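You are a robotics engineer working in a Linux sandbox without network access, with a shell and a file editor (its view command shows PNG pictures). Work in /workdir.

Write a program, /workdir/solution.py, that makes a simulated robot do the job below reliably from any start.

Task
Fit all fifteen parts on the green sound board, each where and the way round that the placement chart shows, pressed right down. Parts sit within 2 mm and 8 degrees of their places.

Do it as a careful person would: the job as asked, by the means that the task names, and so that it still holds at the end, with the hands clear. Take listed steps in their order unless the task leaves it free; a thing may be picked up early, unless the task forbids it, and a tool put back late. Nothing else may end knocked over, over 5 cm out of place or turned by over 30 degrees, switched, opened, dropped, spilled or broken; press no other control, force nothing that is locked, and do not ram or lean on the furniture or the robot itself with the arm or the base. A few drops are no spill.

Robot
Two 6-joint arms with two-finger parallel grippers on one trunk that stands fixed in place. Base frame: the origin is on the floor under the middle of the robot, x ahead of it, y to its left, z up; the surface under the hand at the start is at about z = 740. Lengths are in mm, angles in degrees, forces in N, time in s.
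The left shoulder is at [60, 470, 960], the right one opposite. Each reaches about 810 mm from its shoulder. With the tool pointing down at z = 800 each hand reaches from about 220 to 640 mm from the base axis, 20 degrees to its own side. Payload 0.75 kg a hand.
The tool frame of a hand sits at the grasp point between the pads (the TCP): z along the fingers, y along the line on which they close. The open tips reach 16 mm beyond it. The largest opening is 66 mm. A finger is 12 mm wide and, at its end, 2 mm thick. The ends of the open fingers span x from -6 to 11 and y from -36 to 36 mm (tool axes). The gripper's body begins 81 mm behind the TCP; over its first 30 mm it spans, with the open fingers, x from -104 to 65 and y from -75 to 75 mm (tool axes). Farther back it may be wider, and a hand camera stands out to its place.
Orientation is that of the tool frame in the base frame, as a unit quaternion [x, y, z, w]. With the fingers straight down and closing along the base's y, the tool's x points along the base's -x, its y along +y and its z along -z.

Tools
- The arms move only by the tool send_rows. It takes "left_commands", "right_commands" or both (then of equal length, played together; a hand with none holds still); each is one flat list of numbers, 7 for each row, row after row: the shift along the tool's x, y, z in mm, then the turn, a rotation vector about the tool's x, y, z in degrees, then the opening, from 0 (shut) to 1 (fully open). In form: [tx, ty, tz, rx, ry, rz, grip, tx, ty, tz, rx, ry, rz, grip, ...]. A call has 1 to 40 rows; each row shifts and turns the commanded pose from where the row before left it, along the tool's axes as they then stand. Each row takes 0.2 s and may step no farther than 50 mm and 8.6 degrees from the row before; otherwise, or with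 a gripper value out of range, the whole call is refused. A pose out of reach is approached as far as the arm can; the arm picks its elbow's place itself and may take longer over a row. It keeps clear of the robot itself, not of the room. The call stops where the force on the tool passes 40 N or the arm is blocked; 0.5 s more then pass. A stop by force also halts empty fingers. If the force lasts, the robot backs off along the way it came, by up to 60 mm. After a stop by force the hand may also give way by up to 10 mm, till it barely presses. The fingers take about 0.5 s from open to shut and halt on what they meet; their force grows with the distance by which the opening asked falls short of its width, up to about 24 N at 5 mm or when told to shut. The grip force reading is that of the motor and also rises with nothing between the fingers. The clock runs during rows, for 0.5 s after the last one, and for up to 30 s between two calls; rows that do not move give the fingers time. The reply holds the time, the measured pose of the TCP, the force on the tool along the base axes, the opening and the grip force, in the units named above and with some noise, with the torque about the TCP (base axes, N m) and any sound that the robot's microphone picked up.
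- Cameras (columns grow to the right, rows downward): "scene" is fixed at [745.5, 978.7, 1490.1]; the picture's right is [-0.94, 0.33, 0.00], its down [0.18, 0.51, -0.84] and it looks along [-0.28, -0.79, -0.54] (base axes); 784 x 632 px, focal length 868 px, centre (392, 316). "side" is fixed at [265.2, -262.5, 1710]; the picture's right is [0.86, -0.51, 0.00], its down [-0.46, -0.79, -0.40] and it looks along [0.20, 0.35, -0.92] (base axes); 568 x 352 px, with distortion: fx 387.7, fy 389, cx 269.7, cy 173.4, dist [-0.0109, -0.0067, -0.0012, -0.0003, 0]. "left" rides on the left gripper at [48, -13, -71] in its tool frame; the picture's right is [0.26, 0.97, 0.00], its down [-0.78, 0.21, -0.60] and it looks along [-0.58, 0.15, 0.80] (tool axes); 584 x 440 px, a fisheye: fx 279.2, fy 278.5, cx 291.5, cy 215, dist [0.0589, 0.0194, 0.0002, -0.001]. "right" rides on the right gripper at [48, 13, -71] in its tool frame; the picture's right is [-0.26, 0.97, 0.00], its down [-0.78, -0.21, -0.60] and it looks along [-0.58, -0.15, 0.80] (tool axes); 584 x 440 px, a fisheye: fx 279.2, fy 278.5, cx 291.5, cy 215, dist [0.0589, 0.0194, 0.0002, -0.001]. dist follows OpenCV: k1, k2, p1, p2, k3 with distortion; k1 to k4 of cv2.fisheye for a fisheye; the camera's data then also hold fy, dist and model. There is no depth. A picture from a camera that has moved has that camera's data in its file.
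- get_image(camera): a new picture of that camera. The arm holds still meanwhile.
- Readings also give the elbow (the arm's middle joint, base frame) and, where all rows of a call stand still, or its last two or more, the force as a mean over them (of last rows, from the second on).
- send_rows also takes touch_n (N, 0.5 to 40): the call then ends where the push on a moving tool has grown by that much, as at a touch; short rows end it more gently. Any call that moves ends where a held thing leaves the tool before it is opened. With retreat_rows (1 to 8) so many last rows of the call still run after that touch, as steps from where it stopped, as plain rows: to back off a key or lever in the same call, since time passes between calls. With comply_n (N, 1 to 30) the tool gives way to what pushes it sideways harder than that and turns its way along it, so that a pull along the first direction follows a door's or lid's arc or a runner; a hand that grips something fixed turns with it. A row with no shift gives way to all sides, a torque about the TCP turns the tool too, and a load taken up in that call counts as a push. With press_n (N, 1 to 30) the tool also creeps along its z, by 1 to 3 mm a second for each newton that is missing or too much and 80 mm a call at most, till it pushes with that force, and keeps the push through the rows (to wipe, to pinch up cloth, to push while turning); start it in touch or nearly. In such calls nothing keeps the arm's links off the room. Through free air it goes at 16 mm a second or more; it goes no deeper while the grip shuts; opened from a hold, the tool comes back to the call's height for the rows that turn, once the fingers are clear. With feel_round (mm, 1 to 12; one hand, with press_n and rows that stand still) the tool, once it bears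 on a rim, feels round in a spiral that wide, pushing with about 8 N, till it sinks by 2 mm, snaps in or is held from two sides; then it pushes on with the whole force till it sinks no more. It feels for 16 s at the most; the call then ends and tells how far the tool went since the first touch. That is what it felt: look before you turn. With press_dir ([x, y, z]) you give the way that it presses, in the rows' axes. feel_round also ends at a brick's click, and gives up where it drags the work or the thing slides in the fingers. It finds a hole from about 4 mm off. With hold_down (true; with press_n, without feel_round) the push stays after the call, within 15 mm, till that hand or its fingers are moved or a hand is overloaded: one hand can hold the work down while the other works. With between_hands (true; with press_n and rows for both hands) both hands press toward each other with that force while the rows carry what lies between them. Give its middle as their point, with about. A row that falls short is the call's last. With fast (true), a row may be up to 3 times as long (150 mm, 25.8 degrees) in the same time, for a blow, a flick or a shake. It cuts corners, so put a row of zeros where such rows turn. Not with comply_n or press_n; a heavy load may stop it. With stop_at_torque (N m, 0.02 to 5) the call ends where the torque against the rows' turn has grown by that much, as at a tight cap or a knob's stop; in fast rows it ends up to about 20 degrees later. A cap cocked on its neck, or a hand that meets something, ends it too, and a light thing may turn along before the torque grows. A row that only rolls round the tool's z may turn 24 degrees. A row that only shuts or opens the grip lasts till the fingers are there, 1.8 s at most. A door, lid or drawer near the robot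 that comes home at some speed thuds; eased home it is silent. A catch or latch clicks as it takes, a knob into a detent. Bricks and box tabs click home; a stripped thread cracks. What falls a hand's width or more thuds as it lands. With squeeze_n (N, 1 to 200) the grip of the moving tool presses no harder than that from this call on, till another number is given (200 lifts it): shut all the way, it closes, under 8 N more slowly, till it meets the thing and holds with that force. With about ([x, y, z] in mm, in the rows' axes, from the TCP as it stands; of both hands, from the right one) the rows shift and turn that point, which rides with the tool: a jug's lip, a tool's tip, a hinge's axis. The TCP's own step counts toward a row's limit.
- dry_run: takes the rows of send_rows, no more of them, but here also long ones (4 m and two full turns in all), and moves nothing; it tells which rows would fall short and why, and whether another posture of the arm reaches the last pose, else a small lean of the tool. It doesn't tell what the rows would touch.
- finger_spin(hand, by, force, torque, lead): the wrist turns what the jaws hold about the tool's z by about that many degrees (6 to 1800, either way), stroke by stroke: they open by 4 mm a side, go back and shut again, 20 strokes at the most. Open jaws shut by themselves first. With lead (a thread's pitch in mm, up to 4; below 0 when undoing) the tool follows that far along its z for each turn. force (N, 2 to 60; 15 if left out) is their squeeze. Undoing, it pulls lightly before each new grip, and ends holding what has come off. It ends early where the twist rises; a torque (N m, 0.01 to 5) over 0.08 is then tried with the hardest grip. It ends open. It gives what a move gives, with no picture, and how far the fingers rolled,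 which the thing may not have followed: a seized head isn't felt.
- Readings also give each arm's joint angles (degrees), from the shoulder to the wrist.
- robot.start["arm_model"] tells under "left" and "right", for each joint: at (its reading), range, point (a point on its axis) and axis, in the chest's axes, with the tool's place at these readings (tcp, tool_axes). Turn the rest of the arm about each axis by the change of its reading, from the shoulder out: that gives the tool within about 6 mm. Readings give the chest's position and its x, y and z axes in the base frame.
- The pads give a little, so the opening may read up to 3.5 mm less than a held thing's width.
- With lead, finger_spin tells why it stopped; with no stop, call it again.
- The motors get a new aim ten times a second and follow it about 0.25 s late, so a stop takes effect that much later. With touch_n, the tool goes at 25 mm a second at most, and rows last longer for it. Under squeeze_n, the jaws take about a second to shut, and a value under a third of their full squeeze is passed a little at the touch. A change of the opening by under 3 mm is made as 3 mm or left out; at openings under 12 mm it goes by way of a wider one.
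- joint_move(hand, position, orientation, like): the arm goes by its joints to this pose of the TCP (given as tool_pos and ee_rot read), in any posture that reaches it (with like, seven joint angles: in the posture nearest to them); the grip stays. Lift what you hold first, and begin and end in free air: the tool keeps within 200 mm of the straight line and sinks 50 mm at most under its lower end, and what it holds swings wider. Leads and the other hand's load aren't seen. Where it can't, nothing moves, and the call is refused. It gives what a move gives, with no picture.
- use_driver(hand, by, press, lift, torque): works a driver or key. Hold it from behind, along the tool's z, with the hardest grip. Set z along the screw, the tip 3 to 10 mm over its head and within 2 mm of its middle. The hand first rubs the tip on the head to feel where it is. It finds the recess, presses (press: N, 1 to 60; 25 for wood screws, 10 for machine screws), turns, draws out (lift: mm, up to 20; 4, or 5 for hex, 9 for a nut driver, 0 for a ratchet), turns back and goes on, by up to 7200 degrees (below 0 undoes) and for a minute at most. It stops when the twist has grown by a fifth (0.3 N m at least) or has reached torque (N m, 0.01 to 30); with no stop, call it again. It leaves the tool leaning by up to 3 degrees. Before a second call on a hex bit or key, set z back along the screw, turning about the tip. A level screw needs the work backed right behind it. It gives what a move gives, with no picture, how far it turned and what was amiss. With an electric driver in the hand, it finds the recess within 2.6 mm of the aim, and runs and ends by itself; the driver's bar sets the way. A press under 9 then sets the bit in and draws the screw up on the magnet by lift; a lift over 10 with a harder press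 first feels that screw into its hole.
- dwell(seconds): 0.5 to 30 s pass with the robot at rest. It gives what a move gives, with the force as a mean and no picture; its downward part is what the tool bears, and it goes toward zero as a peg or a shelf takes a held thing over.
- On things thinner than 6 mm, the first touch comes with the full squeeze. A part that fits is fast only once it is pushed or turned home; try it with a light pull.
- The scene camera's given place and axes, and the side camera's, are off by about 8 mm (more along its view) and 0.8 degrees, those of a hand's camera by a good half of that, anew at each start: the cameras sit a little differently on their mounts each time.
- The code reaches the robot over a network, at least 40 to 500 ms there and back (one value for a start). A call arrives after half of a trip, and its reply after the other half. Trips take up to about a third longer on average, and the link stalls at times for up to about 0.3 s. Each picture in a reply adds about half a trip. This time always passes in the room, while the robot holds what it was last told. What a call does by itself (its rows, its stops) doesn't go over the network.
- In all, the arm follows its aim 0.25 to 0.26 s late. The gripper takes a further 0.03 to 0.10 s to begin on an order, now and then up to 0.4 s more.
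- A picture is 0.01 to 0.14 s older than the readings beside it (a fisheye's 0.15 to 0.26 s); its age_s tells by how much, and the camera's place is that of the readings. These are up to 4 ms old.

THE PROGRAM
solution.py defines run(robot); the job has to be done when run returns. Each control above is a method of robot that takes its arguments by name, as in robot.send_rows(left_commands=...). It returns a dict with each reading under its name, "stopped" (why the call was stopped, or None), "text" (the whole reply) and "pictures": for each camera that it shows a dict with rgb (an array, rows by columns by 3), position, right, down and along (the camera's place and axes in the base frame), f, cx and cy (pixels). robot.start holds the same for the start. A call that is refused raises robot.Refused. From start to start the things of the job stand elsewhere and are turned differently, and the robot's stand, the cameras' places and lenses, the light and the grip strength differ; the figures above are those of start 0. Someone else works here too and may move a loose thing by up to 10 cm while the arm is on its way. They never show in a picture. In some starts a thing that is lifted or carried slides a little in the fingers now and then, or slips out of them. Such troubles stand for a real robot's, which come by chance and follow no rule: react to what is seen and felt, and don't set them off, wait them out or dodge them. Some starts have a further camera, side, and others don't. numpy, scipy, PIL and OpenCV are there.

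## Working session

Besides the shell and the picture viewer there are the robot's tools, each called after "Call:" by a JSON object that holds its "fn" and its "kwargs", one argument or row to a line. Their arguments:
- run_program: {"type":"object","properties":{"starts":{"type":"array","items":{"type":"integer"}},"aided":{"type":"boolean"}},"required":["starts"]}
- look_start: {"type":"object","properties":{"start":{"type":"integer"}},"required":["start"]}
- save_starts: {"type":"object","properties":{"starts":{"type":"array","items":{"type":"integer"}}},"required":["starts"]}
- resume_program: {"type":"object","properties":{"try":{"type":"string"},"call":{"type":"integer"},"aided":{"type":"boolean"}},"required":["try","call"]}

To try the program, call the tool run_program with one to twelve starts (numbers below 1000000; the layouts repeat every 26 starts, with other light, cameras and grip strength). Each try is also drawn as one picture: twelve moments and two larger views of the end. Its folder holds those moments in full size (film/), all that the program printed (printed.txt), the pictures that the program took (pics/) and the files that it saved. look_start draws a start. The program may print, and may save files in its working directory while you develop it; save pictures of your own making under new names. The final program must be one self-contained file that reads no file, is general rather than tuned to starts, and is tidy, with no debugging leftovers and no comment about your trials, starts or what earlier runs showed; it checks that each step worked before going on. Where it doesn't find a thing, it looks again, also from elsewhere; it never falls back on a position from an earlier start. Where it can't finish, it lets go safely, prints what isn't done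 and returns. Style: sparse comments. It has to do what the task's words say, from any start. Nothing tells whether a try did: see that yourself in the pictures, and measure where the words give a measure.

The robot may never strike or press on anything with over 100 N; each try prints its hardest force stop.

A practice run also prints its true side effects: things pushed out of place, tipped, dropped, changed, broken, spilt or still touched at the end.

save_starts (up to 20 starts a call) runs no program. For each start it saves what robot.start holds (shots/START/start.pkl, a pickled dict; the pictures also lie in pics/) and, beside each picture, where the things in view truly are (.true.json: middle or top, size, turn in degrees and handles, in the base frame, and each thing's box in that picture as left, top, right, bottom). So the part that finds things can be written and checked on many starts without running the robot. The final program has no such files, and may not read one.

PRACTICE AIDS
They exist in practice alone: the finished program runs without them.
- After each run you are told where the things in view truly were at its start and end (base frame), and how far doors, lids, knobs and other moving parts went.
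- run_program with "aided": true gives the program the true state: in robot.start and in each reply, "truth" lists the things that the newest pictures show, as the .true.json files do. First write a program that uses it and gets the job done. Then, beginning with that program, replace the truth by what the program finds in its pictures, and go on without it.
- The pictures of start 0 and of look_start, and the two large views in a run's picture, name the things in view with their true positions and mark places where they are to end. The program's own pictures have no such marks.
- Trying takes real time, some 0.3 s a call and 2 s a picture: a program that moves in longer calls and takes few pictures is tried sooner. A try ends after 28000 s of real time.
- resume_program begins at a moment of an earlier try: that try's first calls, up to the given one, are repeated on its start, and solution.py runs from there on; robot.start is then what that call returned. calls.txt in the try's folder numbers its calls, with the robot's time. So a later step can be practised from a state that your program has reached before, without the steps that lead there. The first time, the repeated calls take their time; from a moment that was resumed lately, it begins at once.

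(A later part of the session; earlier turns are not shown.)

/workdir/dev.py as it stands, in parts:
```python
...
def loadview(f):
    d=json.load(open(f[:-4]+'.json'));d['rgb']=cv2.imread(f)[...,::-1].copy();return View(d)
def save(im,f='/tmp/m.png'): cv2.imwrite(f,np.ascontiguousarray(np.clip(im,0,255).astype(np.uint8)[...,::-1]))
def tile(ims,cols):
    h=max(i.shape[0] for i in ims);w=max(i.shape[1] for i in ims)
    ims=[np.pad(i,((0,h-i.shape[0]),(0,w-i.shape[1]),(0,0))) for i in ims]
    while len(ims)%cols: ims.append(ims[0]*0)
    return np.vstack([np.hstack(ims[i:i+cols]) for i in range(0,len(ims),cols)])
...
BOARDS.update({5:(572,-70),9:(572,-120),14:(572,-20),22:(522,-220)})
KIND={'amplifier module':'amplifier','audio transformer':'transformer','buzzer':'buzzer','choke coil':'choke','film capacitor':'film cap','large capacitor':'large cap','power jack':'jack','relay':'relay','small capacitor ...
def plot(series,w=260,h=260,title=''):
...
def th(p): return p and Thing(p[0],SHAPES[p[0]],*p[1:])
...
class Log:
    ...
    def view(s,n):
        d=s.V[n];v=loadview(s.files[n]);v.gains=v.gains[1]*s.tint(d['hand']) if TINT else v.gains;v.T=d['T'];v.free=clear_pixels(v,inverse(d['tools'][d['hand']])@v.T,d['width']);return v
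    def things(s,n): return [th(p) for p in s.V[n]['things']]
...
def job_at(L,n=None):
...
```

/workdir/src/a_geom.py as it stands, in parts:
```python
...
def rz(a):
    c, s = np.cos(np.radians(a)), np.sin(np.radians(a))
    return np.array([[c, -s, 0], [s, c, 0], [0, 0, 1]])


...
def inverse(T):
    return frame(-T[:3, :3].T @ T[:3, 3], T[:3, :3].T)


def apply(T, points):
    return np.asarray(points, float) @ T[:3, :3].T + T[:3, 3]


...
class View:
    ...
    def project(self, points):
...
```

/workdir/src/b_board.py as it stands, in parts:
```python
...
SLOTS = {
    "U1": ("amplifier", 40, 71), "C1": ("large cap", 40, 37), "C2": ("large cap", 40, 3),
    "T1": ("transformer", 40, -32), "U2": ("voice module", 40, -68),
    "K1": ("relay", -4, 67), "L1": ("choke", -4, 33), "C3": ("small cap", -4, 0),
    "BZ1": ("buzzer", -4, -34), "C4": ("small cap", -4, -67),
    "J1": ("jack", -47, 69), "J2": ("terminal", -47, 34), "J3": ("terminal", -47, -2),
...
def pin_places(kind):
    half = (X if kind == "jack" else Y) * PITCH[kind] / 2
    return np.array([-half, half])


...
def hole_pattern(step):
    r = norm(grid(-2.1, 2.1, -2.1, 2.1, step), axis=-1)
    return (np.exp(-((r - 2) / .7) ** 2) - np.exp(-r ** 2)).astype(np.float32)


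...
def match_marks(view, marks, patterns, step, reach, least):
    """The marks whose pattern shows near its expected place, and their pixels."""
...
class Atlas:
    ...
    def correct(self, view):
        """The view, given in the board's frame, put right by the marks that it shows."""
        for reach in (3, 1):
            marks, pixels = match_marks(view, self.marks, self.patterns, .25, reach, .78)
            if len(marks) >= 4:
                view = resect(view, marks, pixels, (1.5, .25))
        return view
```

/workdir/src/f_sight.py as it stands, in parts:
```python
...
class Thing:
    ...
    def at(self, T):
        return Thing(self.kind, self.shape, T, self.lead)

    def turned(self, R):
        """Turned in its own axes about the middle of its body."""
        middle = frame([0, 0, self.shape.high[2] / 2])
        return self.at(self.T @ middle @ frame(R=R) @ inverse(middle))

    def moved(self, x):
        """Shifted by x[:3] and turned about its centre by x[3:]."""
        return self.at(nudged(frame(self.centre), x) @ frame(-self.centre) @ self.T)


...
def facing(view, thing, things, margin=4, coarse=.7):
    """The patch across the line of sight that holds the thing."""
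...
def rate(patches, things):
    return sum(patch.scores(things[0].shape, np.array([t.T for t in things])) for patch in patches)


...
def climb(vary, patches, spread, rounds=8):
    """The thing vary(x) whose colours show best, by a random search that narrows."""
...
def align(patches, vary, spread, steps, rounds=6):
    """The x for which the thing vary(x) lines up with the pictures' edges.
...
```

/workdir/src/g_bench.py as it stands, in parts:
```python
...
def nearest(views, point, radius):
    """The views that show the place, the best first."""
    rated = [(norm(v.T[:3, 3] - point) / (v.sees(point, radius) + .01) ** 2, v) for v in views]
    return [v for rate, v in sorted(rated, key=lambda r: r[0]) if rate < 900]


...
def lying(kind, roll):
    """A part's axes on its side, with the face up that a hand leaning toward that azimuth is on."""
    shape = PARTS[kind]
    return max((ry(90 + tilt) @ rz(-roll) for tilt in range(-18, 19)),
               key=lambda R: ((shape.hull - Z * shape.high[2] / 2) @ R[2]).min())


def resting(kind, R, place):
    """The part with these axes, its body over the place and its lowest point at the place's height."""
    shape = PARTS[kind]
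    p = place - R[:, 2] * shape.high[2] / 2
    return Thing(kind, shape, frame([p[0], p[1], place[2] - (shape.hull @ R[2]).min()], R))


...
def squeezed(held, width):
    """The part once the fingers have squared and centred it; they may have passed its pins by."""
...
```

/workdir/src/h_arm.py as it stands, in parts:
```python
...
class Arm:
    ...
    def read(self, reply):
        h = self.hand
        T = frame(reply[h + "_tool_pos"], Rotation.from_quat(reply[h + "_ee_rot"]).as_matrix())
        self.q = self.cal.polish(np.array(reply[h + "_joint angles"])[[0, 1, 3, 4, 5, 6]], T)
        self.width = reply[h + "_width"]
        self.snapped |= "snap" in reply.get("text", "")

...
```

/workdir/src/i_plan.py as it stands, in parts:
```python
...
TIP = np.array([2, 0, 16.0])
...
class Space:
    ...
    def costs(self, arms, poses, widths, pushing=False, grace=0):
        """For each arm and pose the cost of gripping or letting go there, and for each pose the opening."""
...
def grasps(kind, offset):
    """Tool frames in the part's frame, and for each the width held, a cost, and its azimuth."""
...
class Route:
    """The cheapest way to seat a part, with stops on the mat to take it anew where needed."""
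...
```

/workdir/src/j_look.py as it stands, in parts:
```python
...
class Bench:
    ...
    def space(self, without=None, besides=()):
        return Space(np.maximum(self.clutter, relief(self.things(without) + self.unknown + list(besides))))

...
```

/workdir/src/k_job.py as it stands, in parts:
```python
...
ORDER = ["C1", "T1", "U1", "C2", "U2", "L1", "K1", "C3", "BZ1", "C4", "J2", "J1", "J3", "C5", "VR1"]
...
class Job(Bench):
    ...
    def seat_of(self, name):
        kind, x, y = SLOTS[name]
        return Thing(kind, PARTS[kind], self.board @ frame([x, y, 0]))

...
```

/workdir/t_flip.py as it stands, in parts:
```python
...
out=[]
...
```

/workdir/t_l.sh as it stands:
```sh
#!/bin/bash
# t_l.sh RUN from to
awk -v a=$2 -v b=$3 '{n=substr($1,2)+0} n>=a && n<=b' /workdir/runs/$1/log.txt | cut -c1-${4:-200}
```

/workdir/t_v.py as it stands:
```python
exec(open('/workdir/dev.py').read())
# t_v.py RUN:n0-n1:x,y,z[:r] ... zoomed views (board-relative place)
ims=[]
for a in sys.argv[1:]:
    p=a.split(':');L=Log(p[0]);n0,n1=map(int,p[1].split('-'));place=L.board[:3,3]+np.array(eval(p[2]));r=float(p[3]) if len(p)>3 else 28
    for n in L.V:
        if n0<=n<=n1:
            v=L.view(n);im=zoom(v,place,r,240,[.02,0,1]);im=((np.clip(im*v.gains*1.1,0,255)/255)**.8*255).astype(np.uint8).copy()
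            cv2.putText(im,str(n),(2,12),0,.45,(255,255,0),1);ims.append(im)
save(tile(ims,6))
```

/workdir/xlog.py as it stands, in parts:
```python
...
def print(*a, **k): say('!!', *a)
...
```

```bash
cd /workdir && export OMP_NUM_THREADS=1 && python t_v.py 040_start54:1560-1575:-47,34,8:24 040_start56:1528-1545:-47,34,8:24 040_start54:549-549:-162,97,-2 040_start62:756-756:-169,77,-2 && cat > /tmp/t.py <<'EOF'
exec(open('/workdir/dev.py').read())
for run,n in (('040_start54',557),('040_start62',770),('040_start66',677),('040_start70',180),('040_start54',227)):
    L=Log(run)
    for m in L.L['moves']:
        if n-3<=m[0]<=n+1: print(run[-2:],m[0],m[1],m[3],m[4],m[5])
    e=[e for e in L.E if e['what']=='step' and e['n']<n]
    if e and e[-1]['part'][0]=='amplifier': e=e[-1];p=th(e['part']);h=p.at(inverse(e['grasp']));print(' grasp',e['grasp'][:3,1],e['opening'],'tip in part',apply(e['grasp'],TIP),e['grasp'][:3,2],squeezed(h,9)[1])
for run in ('040_start54','040_start56','040_start59','040_start61','040_start64','040_start71','040_start72'):
    L=Log(run);n=[e['n'] for e in L.E if e['what']=='stands'][0];j=job_at(L);ns=[k for k in L.V if k<=n][-4:]
    views=[L.view(k) for k in ns];views=[v.at(j.board@j.atlas.correct(v.at(inverse(j.board)@v.T)).T) for v in views]
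    for v in views: v.slack=.2
    j.seated={k:j.seat_of(k) for k in SLOTS};j.loose=[];out=[]
    for name in ('J2','J3','J1','BZ1'):
        seat=j.seated[name];P=[facing(v,seat,j.things(seat)) for v in views];flip=np.subtract(*rate(P,[seat.turned(rz(180)),seat]))
        vs,holes=nearest(views,seat.centre,12)[:3],apply(inverse(j.board)@seat.T,pin_places(seat.kind))
        bare=[len(match_marks(v.at(inverse(j.board)@v.T),holes,[hole_pattern(.15)]*2,.15,.8,.7)[0]) for v in vs]
        P=[facing(v,seat,j.things(seat),8) for v in vs];part=climb(lambda x:seat.moved([0,0,abs(x[0]),0,0,0]),P,[3],3);rise=align(P,lambda x:part.moved([0,0,x[0],0,0,0]),[2],[.4])[0]
        out.append(f'{name} flip {flip:.0f} bare {sum(bare)} up {part.T[2,3]-754:.1f}{rise:+.1f}')
    print(run[-2:],' | '.join(out))
EOF
python /tmp/t.py
```

```text
54 554 left [383.4, 87.3, 769.4] [0.8, -0.6, 2.5] 20.7
54 555 left [383.1, 87.7, 768.0] [-0.2, 1.2, 2.3] 20.7
54 556 left [383.4, 87.6, 767.3] [1.2, -0.6, 4.0] 8.4
54 557 left [382.8, 87.9, 766.7] [-3.5, 1.5, 3.0] 21.3
54 558 left [382.9, 87.6, 800.5] [6.9, -4.3, -4.9] 21.3
 grasp [-1.  0.  0.] 20.900000000000006 tip in part [-0.   -4.24 14.56] [-0.   -0.71 -0.71] 13.900000000000002
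62 767 left [361.2, 64.3, 758.5] [-5.3, 3.8, 2.6] 20.9
62 768 left [361.3, 64.3, 758.1] [-2.6, 2.4, 2.3] 20.9
62 769 left [361.7, 64.0, 757.9] [-1.2, 1.3, 2.5] 8.4
62 770 left [361.8, 64.0, 757.7] [-2.7, 0.5, 1.0] 21.5
62 771 left [360.3, 64.4, 803.1] [6.8, -5.1, -3.8] 21.5
 grasp [-1.  0.  0.] 20.900000000000006 tip in part [-0.   -4.24 14.56] [-0.   -0.71 -0.71] 13.900000000000002
66 674 right [557.1, -308.6, 772.3] [-8.6, -3.6, 2.7] 38.9
66 675 right [557.3, -307.8, 771.0] [-11.6, -5.8, 2.2] 38.9
66 676 right [557.2, -306.0, 771.7] [-9.2, -4.7, 2.2] 0.0
66 677 right [557.2, -306.0, 771.6] [-6.5, -2.9, 2.3] 38.9
66 678 right [556.1, -306.0, 797.7] [4.5, 3.0, -2.7] 38.9
 grasp [0.3  0.85 0.43] 39.253365547791006 tip in part [ 7.14 -3.94 18.1 ] [-0.93  0.37 -0.09] 25.164550586772542
70 178 left [341.7, 245.2, 936.2] [5.0, -3.7, 0.0] 66.0
70 180 left [714.5, 264.5, 856.0] [3.5, -1.1, 0.2] 66.0
70 181 left [301.2, 38.6, 784.8] [0.6, -0.4, 2.2] 66.0
54 224 right [526.0, -84.1, 775.6] [-2.9, -4.0, 6.4] 15.4
54 225 right [522.2, -84.2, 778.9] [0.1, 0.3, -4.0] 15.4
54 226 right [518.8, -83.6, 814.1] [6.1, 6.8, -4.5] 15.4
54 227 right [444.1, -84.8, 829.7] [1.6, 1.1, 0.2] 0.0
54 228 right [303.8, -377.6, 941.6] [4.4, 4.0, -1.7] 66.1
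54 J2 flip 633 bare 0 up 0.1+0.1 | J3 flip 481 bare 0 up 0.1+0.5 | J1 flip -169 bare 0 up 0.0-0.5 | BZ1 flip 0 bare 0 up 0.1+0.1
56 J2 flip 635 bare 0 up 0.7-1.3 | J3 flip 404 bare 0 up 0.2-0.1 | J1 flip 422 bare 0 up 0.1-1.2 | BZ1 flip 0 bare 0 up 0.1-0.2
59 J2 flip 132 bare 0 up 0.1-0.7 | J3 flip 111 bare 0 up 0.1-0.3 | J1 flip -323 bare 0 up 0.0-0.9 | BZ1 flip 0 bare 0 up 0.1-0.1
61 J2 flip 228 bare 0 up 0.5-0.4 | J3 flip 289 bare 0 up 0.1-0.2 | J1 flip -440 bare 0 up 0.1-1.1 | BZ1 flip 0 bare 0 up 0.1-1.2
64 J2 flip -124 bare 0 up 0.0-0.3 | J3 flip -240 bare 0 up 0.1-0.5 | J1 flip -131 bare 0 up 0.0-0.5 | BZ1 flip 0 bare 0 up 0.1-0.3
71 J2 flip 103 bare 0 up 0.0-0.7 | J3 flip -131 bare 0 up 0.0-0.2 | J1 flip -530 bare 0 up 0.0-1.0 | BZ1 flip 0 bare 0 up 0.1-0.5
72 J2 flip -71 bare 0 up 0.1-0.5 | J3 flip -190 bare 0 up 0.1+0.0 | J1 flip -1658 bare 0 up 0.1-1.0 | BZ1 flip 0 bare 0 up 0.1-0.4
```

View /tmp/m.png

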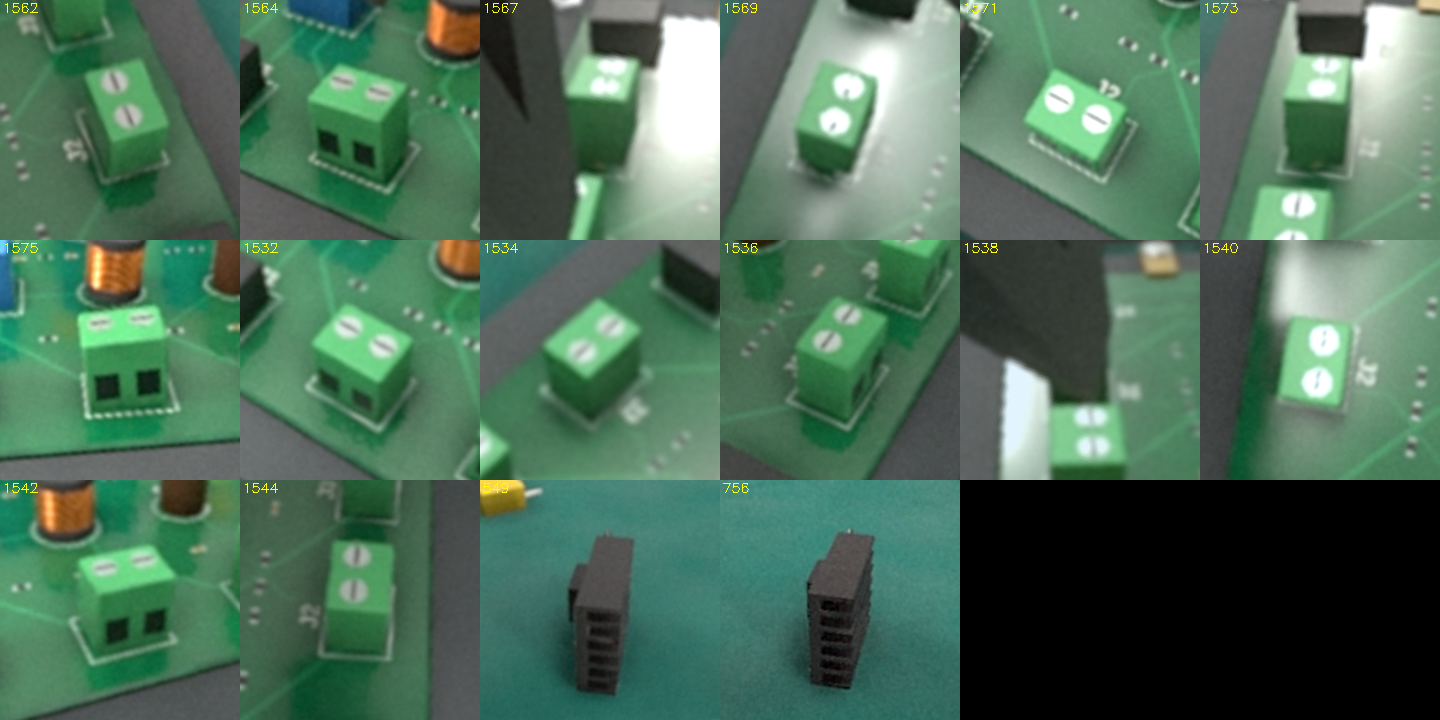

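```bash
cd /workdir && export OMP_NUM_THREADS=1 && sed -n 176,184p runs/040_start70/calls.txt | cut -c1-220; ./t_l.sh 040_start70 100 161 160;  cat > /tmp/t.py <<'EOF'
exec(open('/workdir/dev.py').read())
L=Log('040_start70')
for m in L.L['moves']:
    if 170<=m[0]<=181: print(m[0],m[1],m[3],m[4],m[5])
for n in (177,179):
    if n in L.V: print(n,L.V[n]['T'][:3,3],L.V[n]['T'][:3,2],L.V[n]['q'])
f=sorted(glob.glob(L.dir+'/pics/*scene.png'))[0];v=loadview(f);im=v.rgb.copy()
for p in ([714,264,856],[714,264,740]):
    cv2.circle(im,tuple(map(int,v.project(np.array(p,float)))),4,(255,0,255),-1)
j=job_at(L,min(L.L['states']));c=np.clip((j.clutter-740)*1.1,0,255).astype(np.uint8)[::-1,::-1];c=np.dstack([c]*3).copy();c=cv2.resize(c,None,fx=.5,fy=.5)
cv2.circle(c,(int((560-264)/2),int((800-714)/2)),3,(255,0,255),-1)
ns=[n for n in L.V if 162<=n<=181][-3:];print(ns)
save(tile([im,c]+[L.view(n).rgb for n in ns[-2:]],2))
EOF
python /tmp/t.py
```

```text
176 752.0 s send_rows
177 752.4 s get_image
178 756.0 s send_rows
179 756.4 s get_image
180 772.7 s send_rows
181 778.2 s send_rows
182 778.6 s get_image
183 786.4 s send_rows
184 786.8 s get_image
[161 27m] inspect [122. 216.  -8.] None None [4.5, 2.4, 4.1]
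[161 28m] survey {'large cap': 1} 3 [[-216.0, -16.0], [122.0, 216.0], [122.0, 196.0], [-68.0, -234.0]]
171 right [318.4, 24.3, 914.5] [-5.3, -8.3, -0.2] 66.0
173 right [511.4, 41.9, 900.2] [-4.6, -5.7, 1.7] 66.0
175 right [383.9, -475.0, 1067.0] [5.7, -0.8, 2.0] 66.0
176 left [574.1, 274.2, 918.4] [-11.5, 4.3, -1.5] 66.0
178 left [341.7, 245.2, 936.2] [5.0, -3.7, 0.0] 66.0
180 left [714.5, 264.5, 856.0] [3.5, -1.1, 0.2] 66.0
181 left [301.2, 38.6, 784.8] [0.6, -0.4, 2.2] 66.0
177 [544.68 237.87 986.52] [ 0.42  0.42 -0.8 ] [21.05 46.81 44.01 -0.66 91.85 52.  ]
179 [ 330.97  194.51 1005.36] [ 0.17  0.57 -0.8 ] [ 38.99   5.38 107.6   -0.85  67.97 100.88]
[174, 177, 179]
```

View /tmp/m.png

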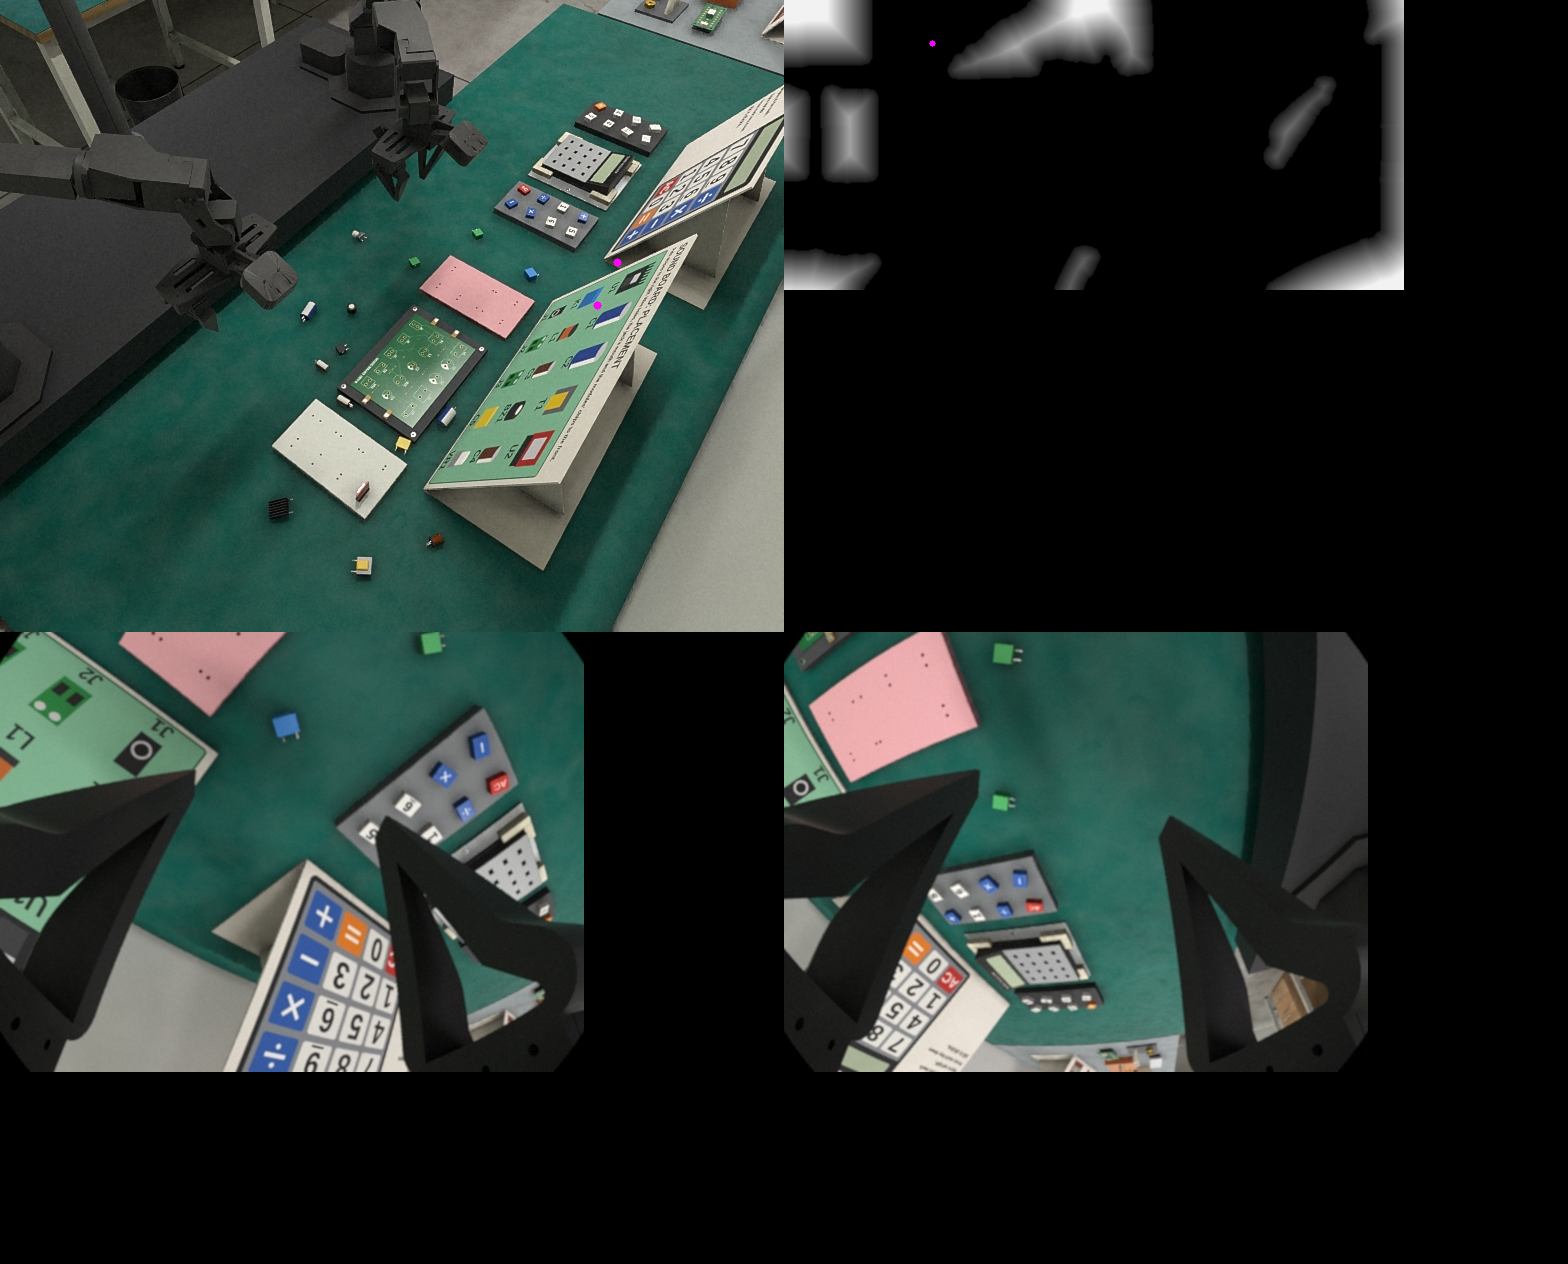

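```bash
cd /workdir && export OMP_NUM_THREADS=1 && grep -h " inspect " runs/040*/log.txt runs/038*/log.txt | grep -v "None None" | python -c "
import sys,re
for l in sys.stdin:
    m=re.search(r'\[([-\d., ]+)\]\s*$',l);v=[float(x) for x in m.group(1).split(',')]
    if sum(v)/len(v)<1.9 or min(v)<0: print(l.strip()[:150])
"; ./t_l.sh 040_start54 251 292 170; ./t_l.sh 040_start66 930 1000 190 | grep -E "push|inspect|K1"; ./t_l.sh 040_start72 1143 1322 220 | grep -E "push|show|BZ1"
```

```text
[262 41m] inspect [161. 326.  -8.] ('volume', 'tilt 79 roll 78 yaw 176') (11294, 286, 'volume', 5) [-1.7, 1.7, 2.2]
[695 65m] inspect [ 123. -195.    8.] ('voice module', 'tilt 0 roll 166 yaw 1') (15793, 7289, 'voice module', 3) [0.2, 2.5, 2.7]
[273 37m] inspect [  68. -214.    8.] ('voice module', 'tilt 0 roll 116 yaw 0') (15269, 15269, 'voice module', 3) [-1.5, 2.8, 3.2]
[1077 75m] inspect [  68. -215.    8.] ('voice module', 'tilt 0 roll 102 yaw 0') (14744, 14364, 'voice module', 3) [-1.0, 3.4, 2.9]
[196 35m] inspect [ 40. -31.   6.] ('transformer', 'tilt 0 roll 16 yaw 180') (10919, 2897, 'transformer', 3) [1.7, 1.0, 1.9]
[894 68m] inspect [  69. -214.    8.] ('voice module', 'tilt 0 roll 137 yaw 1') (16152, 14996, 'voice module', 3) [-1.6, 2.9, 3.3]
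[1221 83m] inspect [  69. -214.    8.] ('voice module', 'tilt 0 roll 103 yaw 1') (15449, 14673, 'voice module', 3) [-0.9, 3.6, 2.9]
[570 53m] inspect [ 105. -200.    8.] ('voice module', 'tilt 0 roll 154 yaw 5') (18111, 10219, 'voice module', 3) [-0.2, 3.2, 2.6]
[428 47m] inspect [  69. -233.    8.] ('voice module', 'tilt 0 roll 159 yaw -1') (10523, 10523, 'voice module', 3) [1.2, -0.4, 3.1]
[796 65m] inspect [  69. -233.    8.] ('voice module', 'tilt 0 roll -138 yaw -1') (9986, 9986, 'voice module', 3) [1.3, -0.4, 2.8]
[1549 98m] inspect [  69. -233.    8.] ('voice module', 'tilt 0 roll -170 yaw -1') (9501, 9501, 'voice module', 3) [1.1, -0.5, 2.9]
[1557 99m] inspect [  69. -233.    8.] ('voice module', 'tilt 0 roll 75 yaw -1') (19157, 12217, 'voice module', 3) [-0.1, 3.2, 3.2]
[169 28m] inspect [216. 297.  -8.] None (8335, 1055, 'volume', 5) [-1.3, 1.4, 1.2]
[185 32m] inspect [160. 231.  -8.] None (894, 894, 'volume', 4) [0.2, 0.2, -0.1]
[195 35m] inspect [180. 303.  -8.] None (14190, 262, 'volume', 5) [1.4, 1.1, 1.3]
[229 39m] inspect [233. 286.   6.] None (-898, -898, 'volume', 5) [-4.4, 0.7, -4.7]
[246 42m] inspect [ 256. -131.   -8.] None (-5543, -5543, 'volume', 5) [0.8, 1.1, -0.2]
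[1162 88m] inspect [ 41. -68.  10.] ('voice module', 'tilt 1 roll 173 yaw 1') (13318, 10879, 'voice module', 3) [1.4, 2.4, 1.3]
[790 63m] inspect [  75. -206.    8.] ('voice module', 'tilt 0 roll 74 yaw 2') (20009, 14905, 'voice module', 3) [-0.6, 3.4, 3.6]
[202 35m] inspect [220. 238.  -8.] None (-5223, -5223, 'volume', 5) [-3.1, -3.1, -3.1]
[224 38m] inspect [124. 262.  -8.] None (2698, 24, 'volume', 5) [-0.1, -0.1, -0.1]
[231 40m] inspect [126. -46.  -8.] None (13128, 1068, 'volume', 3) [-0.9, -0.5, -0.4]
[1091 86m] inspect [ -4. -67.   7.] ('small cap', 'tilt 0 roll -71 yaw -1') (7771, 2240, 'small cap', 3) [-0.9, 2.6, 2.2]
[662 53m] inspect [  67. -214.    8.] ('voice module', 'tilt 0 roll 75 yaw -0') (15996, 14795, 'voice module', 3) [-0.1, 3.5, 2.6]
[271 38m] inspect [  68. -214.    8.] ('voice module', 'tilt 0 roll -69 yaw 1') (10105, 10105, 'voice module', 3) [1.2, -0.1, 2.8]
[661 41m] inspect [  72. -220.    4.] ('voice module', 'tilt 0 roll 145 yaw 1') (11888, 11888, 'voice module', 3) [1.8, -0.5, 3.2]
[845 49m] inspect [  70. -214.    8.] ('voice module', 'tilt 0 roll 79 yaw 1') (16862, 14087, 'voice module', 3) [0.0, 3.8, 1.4]
[189 19m] inspect [  68. -216.    4.] ('voice module', 'tilt 0 roll 160 yaw 0') (15894, 15123, 'voice module', 3) [-2.1, 2.8, 2.8]
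[1200 60m] inspect [  70. -216.    4.] None (8130, 8130, 'voice module', 3) [0.5, 2.5, -1.3]
[1230 62m] inspect [  68. -214.    4.] ('voice module', 'tilt 0 roll 44 yaw 0') (10342, 10342, 'voice module', 3) [0.4, -0.3, 2.8]
[1238 63m] inspect [  67. -217.    8.] ('voice module', 'tilt 0 roll 104 yaw 0') (14157, 14157, 'voice module', 3) [-1.3, 3.2, 2.1]
[473 31m] inspect [ 104. -200.    8.] ('voice module', 'tilt 0 roll -82 yaw 5') (16891, 11494, 'voice module', 3) [-0.4, 3.1, 2.7]
[638 39m] inspect [-359. -182.   -8.] None (781, 781, 'amplifier', 3) [0.2, -4.8, -2.9]
[1081 56m] inspect [-4. -0.  7.] ('small cap', 'tilt 90 roll -12 yaw -19') (8248, 2195, 'small cap', 3) [3.5, 1.7, -0.1]
[1091 57m] inspect [-6.  3.  7.] ('small cap', 'tilt 90 roll -11 yaw -20') (8478, 1421, 'small cap', 3) [3.3, 1.7, 0.1]
[1553 78m] inspect [-209.   11.   -2.] ('terminal', 'tilt 90 roll -90 yaw -178') (13079, 896, 'terminal', 4) [1.2, 1.5, 1.3]
[1602 81m] inspect [-208.   13.   -6.] ('terminal', 'tilt 90 roll 90 yaw -89') (11378, 1149, 'terminal', 3) [1.3, 1.6, 2.2]
[1954 99m] inspect [-341. -450.   -8.] None (8440, 9, 'buzzer', 3) [-2.0, -3.7, -4.1]
[1961 99m] inspect [-359.  190.   -8.] None (15405, 32, 'buzzer', 3) [-2.1, -1.6, -4.1]
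[1986 101m] inspect [-359.  406.   -8.] None (1874, 180, 'buzzer', 3) [-2.3, -4.1, -3.7]
[1993 102m] inspect [-359. -486.   -8.] None (-5526, -5526, 'buzzer', 3) [-1.5, -3.3, -4.8]
[820 47m] inspect [  70. -217.    4.] ('voice module', 'tilt 0 roll 131 yaw -4') (13474, 13474, 'voice module', 3) [-0.6, 2.8, 1.2]
[867 49m] inspect [  71. -210.    8.] ('voice module', 'tilt 0 roll 122 yaw -3') (17466, 11627, 'voice module', 3) [-0.6, 2.6, 2.8]
[712 40m] inspect [  64. -215.    8.] ('voice module', 'tilt 0 roll 110 yaw -0') (14572, 11701, 'voice module', 3) [-0.9, 3.0, 1.8]
[1404 76m] inspect [  69. -215.    8.] ('voice module', 'tilt 0 roll 148 yaw 1') (13147, 11842, 'voice module', 3) [-0.5, 3.4, 1.3]
[213 22m] inspect [  81. -234.    4.] ('voice module', 'tilt 0 roll -98 yaw 5') (12351, 9028, 'voice module', 3) [-0.4, 3.3, 1.6]
[728 42m] inspect [  80. -237.    8.] ('voice module', 'tilt 0 roll 133 yaw 5') (8009, 8009, 'voice module', 3) [-2.2, 2.8, 3.2]
[1388 71m] inspect [163.  80.  -8.] None (-2413, -2413, 'volume', 5) [-1.3, -1.7, -1.8]
[1434 74m] inspect [ 219. -254.   -8.] ('volume', 'tilt 110 roll -165 yaw 178') (24017, 348, 'volume', 5) [0.2, 1.2, 1.6]
[1444 76m] inspect [ 207. -238.   -8.] None (-175, -175, 'volume', 5) [-0.5, -0.6, -0.5]
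[1450 76m] inspect [ -5. -36.   6.] ('buzzer', 'tilt 12 roll 120 yaw -26') (4171, 23, 'buzzer', 3) [0.9, 1.5, 1.4]
[251 39m] inspect [ 121. -195.    8.] ('voice module', 'tilt 0 roll -176 yaw 1') (15540, 9279, 'voice module', 3) [0.8, 2.3, 2.6]
[262 41m] inspect [161. 326.  -8.] ('volume', 'tilt 79 roll 78 yaw 176') (11294, 286, 'volume', 5) [-1.7, 1.7, 2.2]
[269 42m] inspect [-275.  -44.   -8.] ('jack', 'tilt 90 roll 90 yaw 12') (19355, 2211, 'jack', 3) [5.2, 3.9, 3.7]
[275 43m] inspect [-97. -26.  -8.] ('buzzer', 'tilt 180 roll 110 yaw -24') (15202, 1328, 'jack', 3) [4.6, 1.8, 2.9]
[275 43m] survey {} 3 [[-69.0, -288.0]]
[275 43m] BZ1 via left cost 2.6 lean 38 open 24 at [-97. -26.  -4.] tilt 180 roll 110 yaw -24
[278 43m]  confirm True [ 0.6  0.2  0.  -0.   0.   0.5] 4.8
[285 44m]  lower [-0.3 -0.5  0.1]
[287 44m]  picked width 15.7 16.9 off [-1.  -0.1 -1.3 -0.7 -0.1  0.2]
[930 76m] K1 FIT left cost 0.3 lean 45 open 26 at [-204.  -21.   -6.] tilt 90 roll -0 yaw 165
[989 78m]  push no 3.0 5.0 5.0 5.0 5.0 5.2 5.2 5.1 5.1 5.1 5.1 5.2 5.2 5.3 5.2 5.2 5.3 (1.2)5.3 5.4 (-1.2)5.4 5.4 (2.4)5.4 5.5 (-2.4)5.6 5.5 F 14 xy [-0.8  0.3] q2 57
[997 79m] inspect [-5. 67.  4.] ('relay', 'tilt 90 roll 90 yaw 99') (29831, 1906, 'relay', 3) [5.0, 4.6, 5.6]
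[997 79m] K1 FIT left cost 1.4 lean 45 open 22 at [-0. 60.  9.] tilt 90 roll 90 yaw 99
[1143 79m] BZ1 FIT right cost 0.3 lean 38 open 24 at [118.   3.  -4.] tilt 0 roll -128 yaw -136
[1163 80m]  show [   0.8    0.2   -2.    84.5    0.6 -106. ]
[1213 82m]  push no 0.4 0.4 0.4 0.5 0.4 0.4 0.4 0.4 (2)0.4 (4)0.3 (-2)0.4 (-4)0.4 (-6)0.6 (-8)0.6 (-10)0.8 (6)1.7 1.7 1.7 1.7 (8)1.7 (10)1.4 (0)0.9 0.9 1.4 1.6 1.6 1.7 1.7 1.7 (1.2)1.8 1.8 (-1.2)1.9 1.9 (2.4)1.8 1.8 (-2.
[1257 83m]  push no 0.6 0.8 0.8 0.8 0.8 0.8 0.8 0.8 (2)0.6 (4)0.6 (-2)0.6 (-4)0.7 (-6)1.0 (-8)0.9 (-10)0.8 (6)0.7 (8)0.7 (10)0.6 (0)0.8 0.8 0.9 0.9 0.9 1.0 1.0 1.0 (1.2)0.8 0.8 (-1.2)0.8 0.8 (2.4)0.9 0.9 (-2.4)1.1 1.0 F 
[1301 84m]  push no 0.9 0.9 0.9 0.9 0.9 0.7 0.7 0.8 (2)0.7 (4)0.8 (-2)1.2 (-4)1.0 (-6)0.8 (-8)0.8 (-10)1.1 (6)0.9 (8)0.9 (10)0.9 (0)0.9 0.9 0.9 0.8 0.9 1.3 1.2 1.2 (1.2)0.9 0.9 (-1.2)0.9 0.9 (2.4)1.1 1.1 (-2.4)1.0 1.0 F 
[1309 85m]  show [ -0.9   0.2  -1.1 -17.9 -10.9  17.7]
[1320 85m] BZ1 FIT right cost 0.2 lean 52 open 24 at [-224.   20.   -6.] tilt 90 roll 77 yaw -75
```

```bash
cd /workdir && export OMP_NUM_THREADS=1 && cat > /tmp/t.py <<'EOF'
exec(open('/workdir/dev.py').read())
for run in ('040_start66','040_start61','040_start58'):
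    L=Log(run);j=job_at(L,min(L.L['states']));print(run,j.order);t0=time.time();out=[]
    j.loose=[];j.unknown=[]
    for name in ORDER:
        seat=j.seat_of(name);fr,w,fee,az=grasps(seat.kind,0);c=[]
        for others in ([],SLOTS):
            sp=j.space(None,[j.seat_of(o) for o in others if o!=name]);r=Route(j.arms,sp,resting(seat.kind,lying(seat.kind,0),np.array([350,0,740.])),seat.T)
            on=np.stack([sp.costs(j.arms,T@r.frames,r.widths,True)[0] for T in r.seats],1)+r.risks+r.fees
            ok=((r.frames[:,2,2]<-.3)&(r.frames[:,2,2]>-.85));c.append(on[...,ok].min())
        out.append(f'{name} {c[0]:.1f}/{c[1]:.1f}')
    print(' '.join(out),round(time.time()-t0))
EOF
python /tmp/t.py
```

```text
040_start66 ['T1', 'C1', 'C2', 'L1', 'BZ1', 'U1', 'U2', 'K1', 'C3', 'C4', 'J2', 'J1', 'J3', 'C5', 'VR1']
C1 0.4/2.6 T1 10.1/inf U1 0.7/1.1 C2 0.7/1.4 U2 0.3/0.7 L1 0.2/1.0 K1 0.3/0.3 C3 0.2/0.3 BZ1 0.2/0.8 C4 0.0/0.0 J2 0.3/0.3 J1 0.2/0.2 J3 0.6/0.6 C5 0.3/0.3 VR1 0.0/0.0 5
040_start61 ['BZ1', 'J1', 'C1', 'T1', 'C2', 'K1', 'U1', 'U2', 'L1', 'C3', 'C4', 'J2', 'J3', 'C5', 'VR1']
C1 0.0/0.6 T1 0.0/1.1 U1 1.0/1.3 C2 0.0/0.2 U2 0.0/0.4 L1 0.2/0.4 K1 0.3/0.6 C3 0.0/0.0 BZ1 0.2/0.5 C4 0.0/0.0 J2 0.2/0.2 J1 0.2/0.2 J3 0.2/0.2 C5 0.2/0.2 VR1 0.0/0.0 4
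040_start58 ['T1', 'L1', 'J2', 'J3', 'C1', 'U1', 'C2', 'U2', 'K1', 'C3', 'BZ1', 'C4', 'J1', 'C5', 'VR1']
C1 0.0/0.4 T1 0.0/0.0 U1 0.1/0.6 C2 0.0/0.0 U2 0.0/0.0 L1 0.2/0.2 K1 0.2/0.2 C3 0.0/0.0 BZ1 0.2/0.5 C4 0.0/0.0 J2 0.2/0.2 J1 0.2/0.2 J3 0.2/0.2 C5 0.2/0.2 VR1 0.0/0.0 5
```

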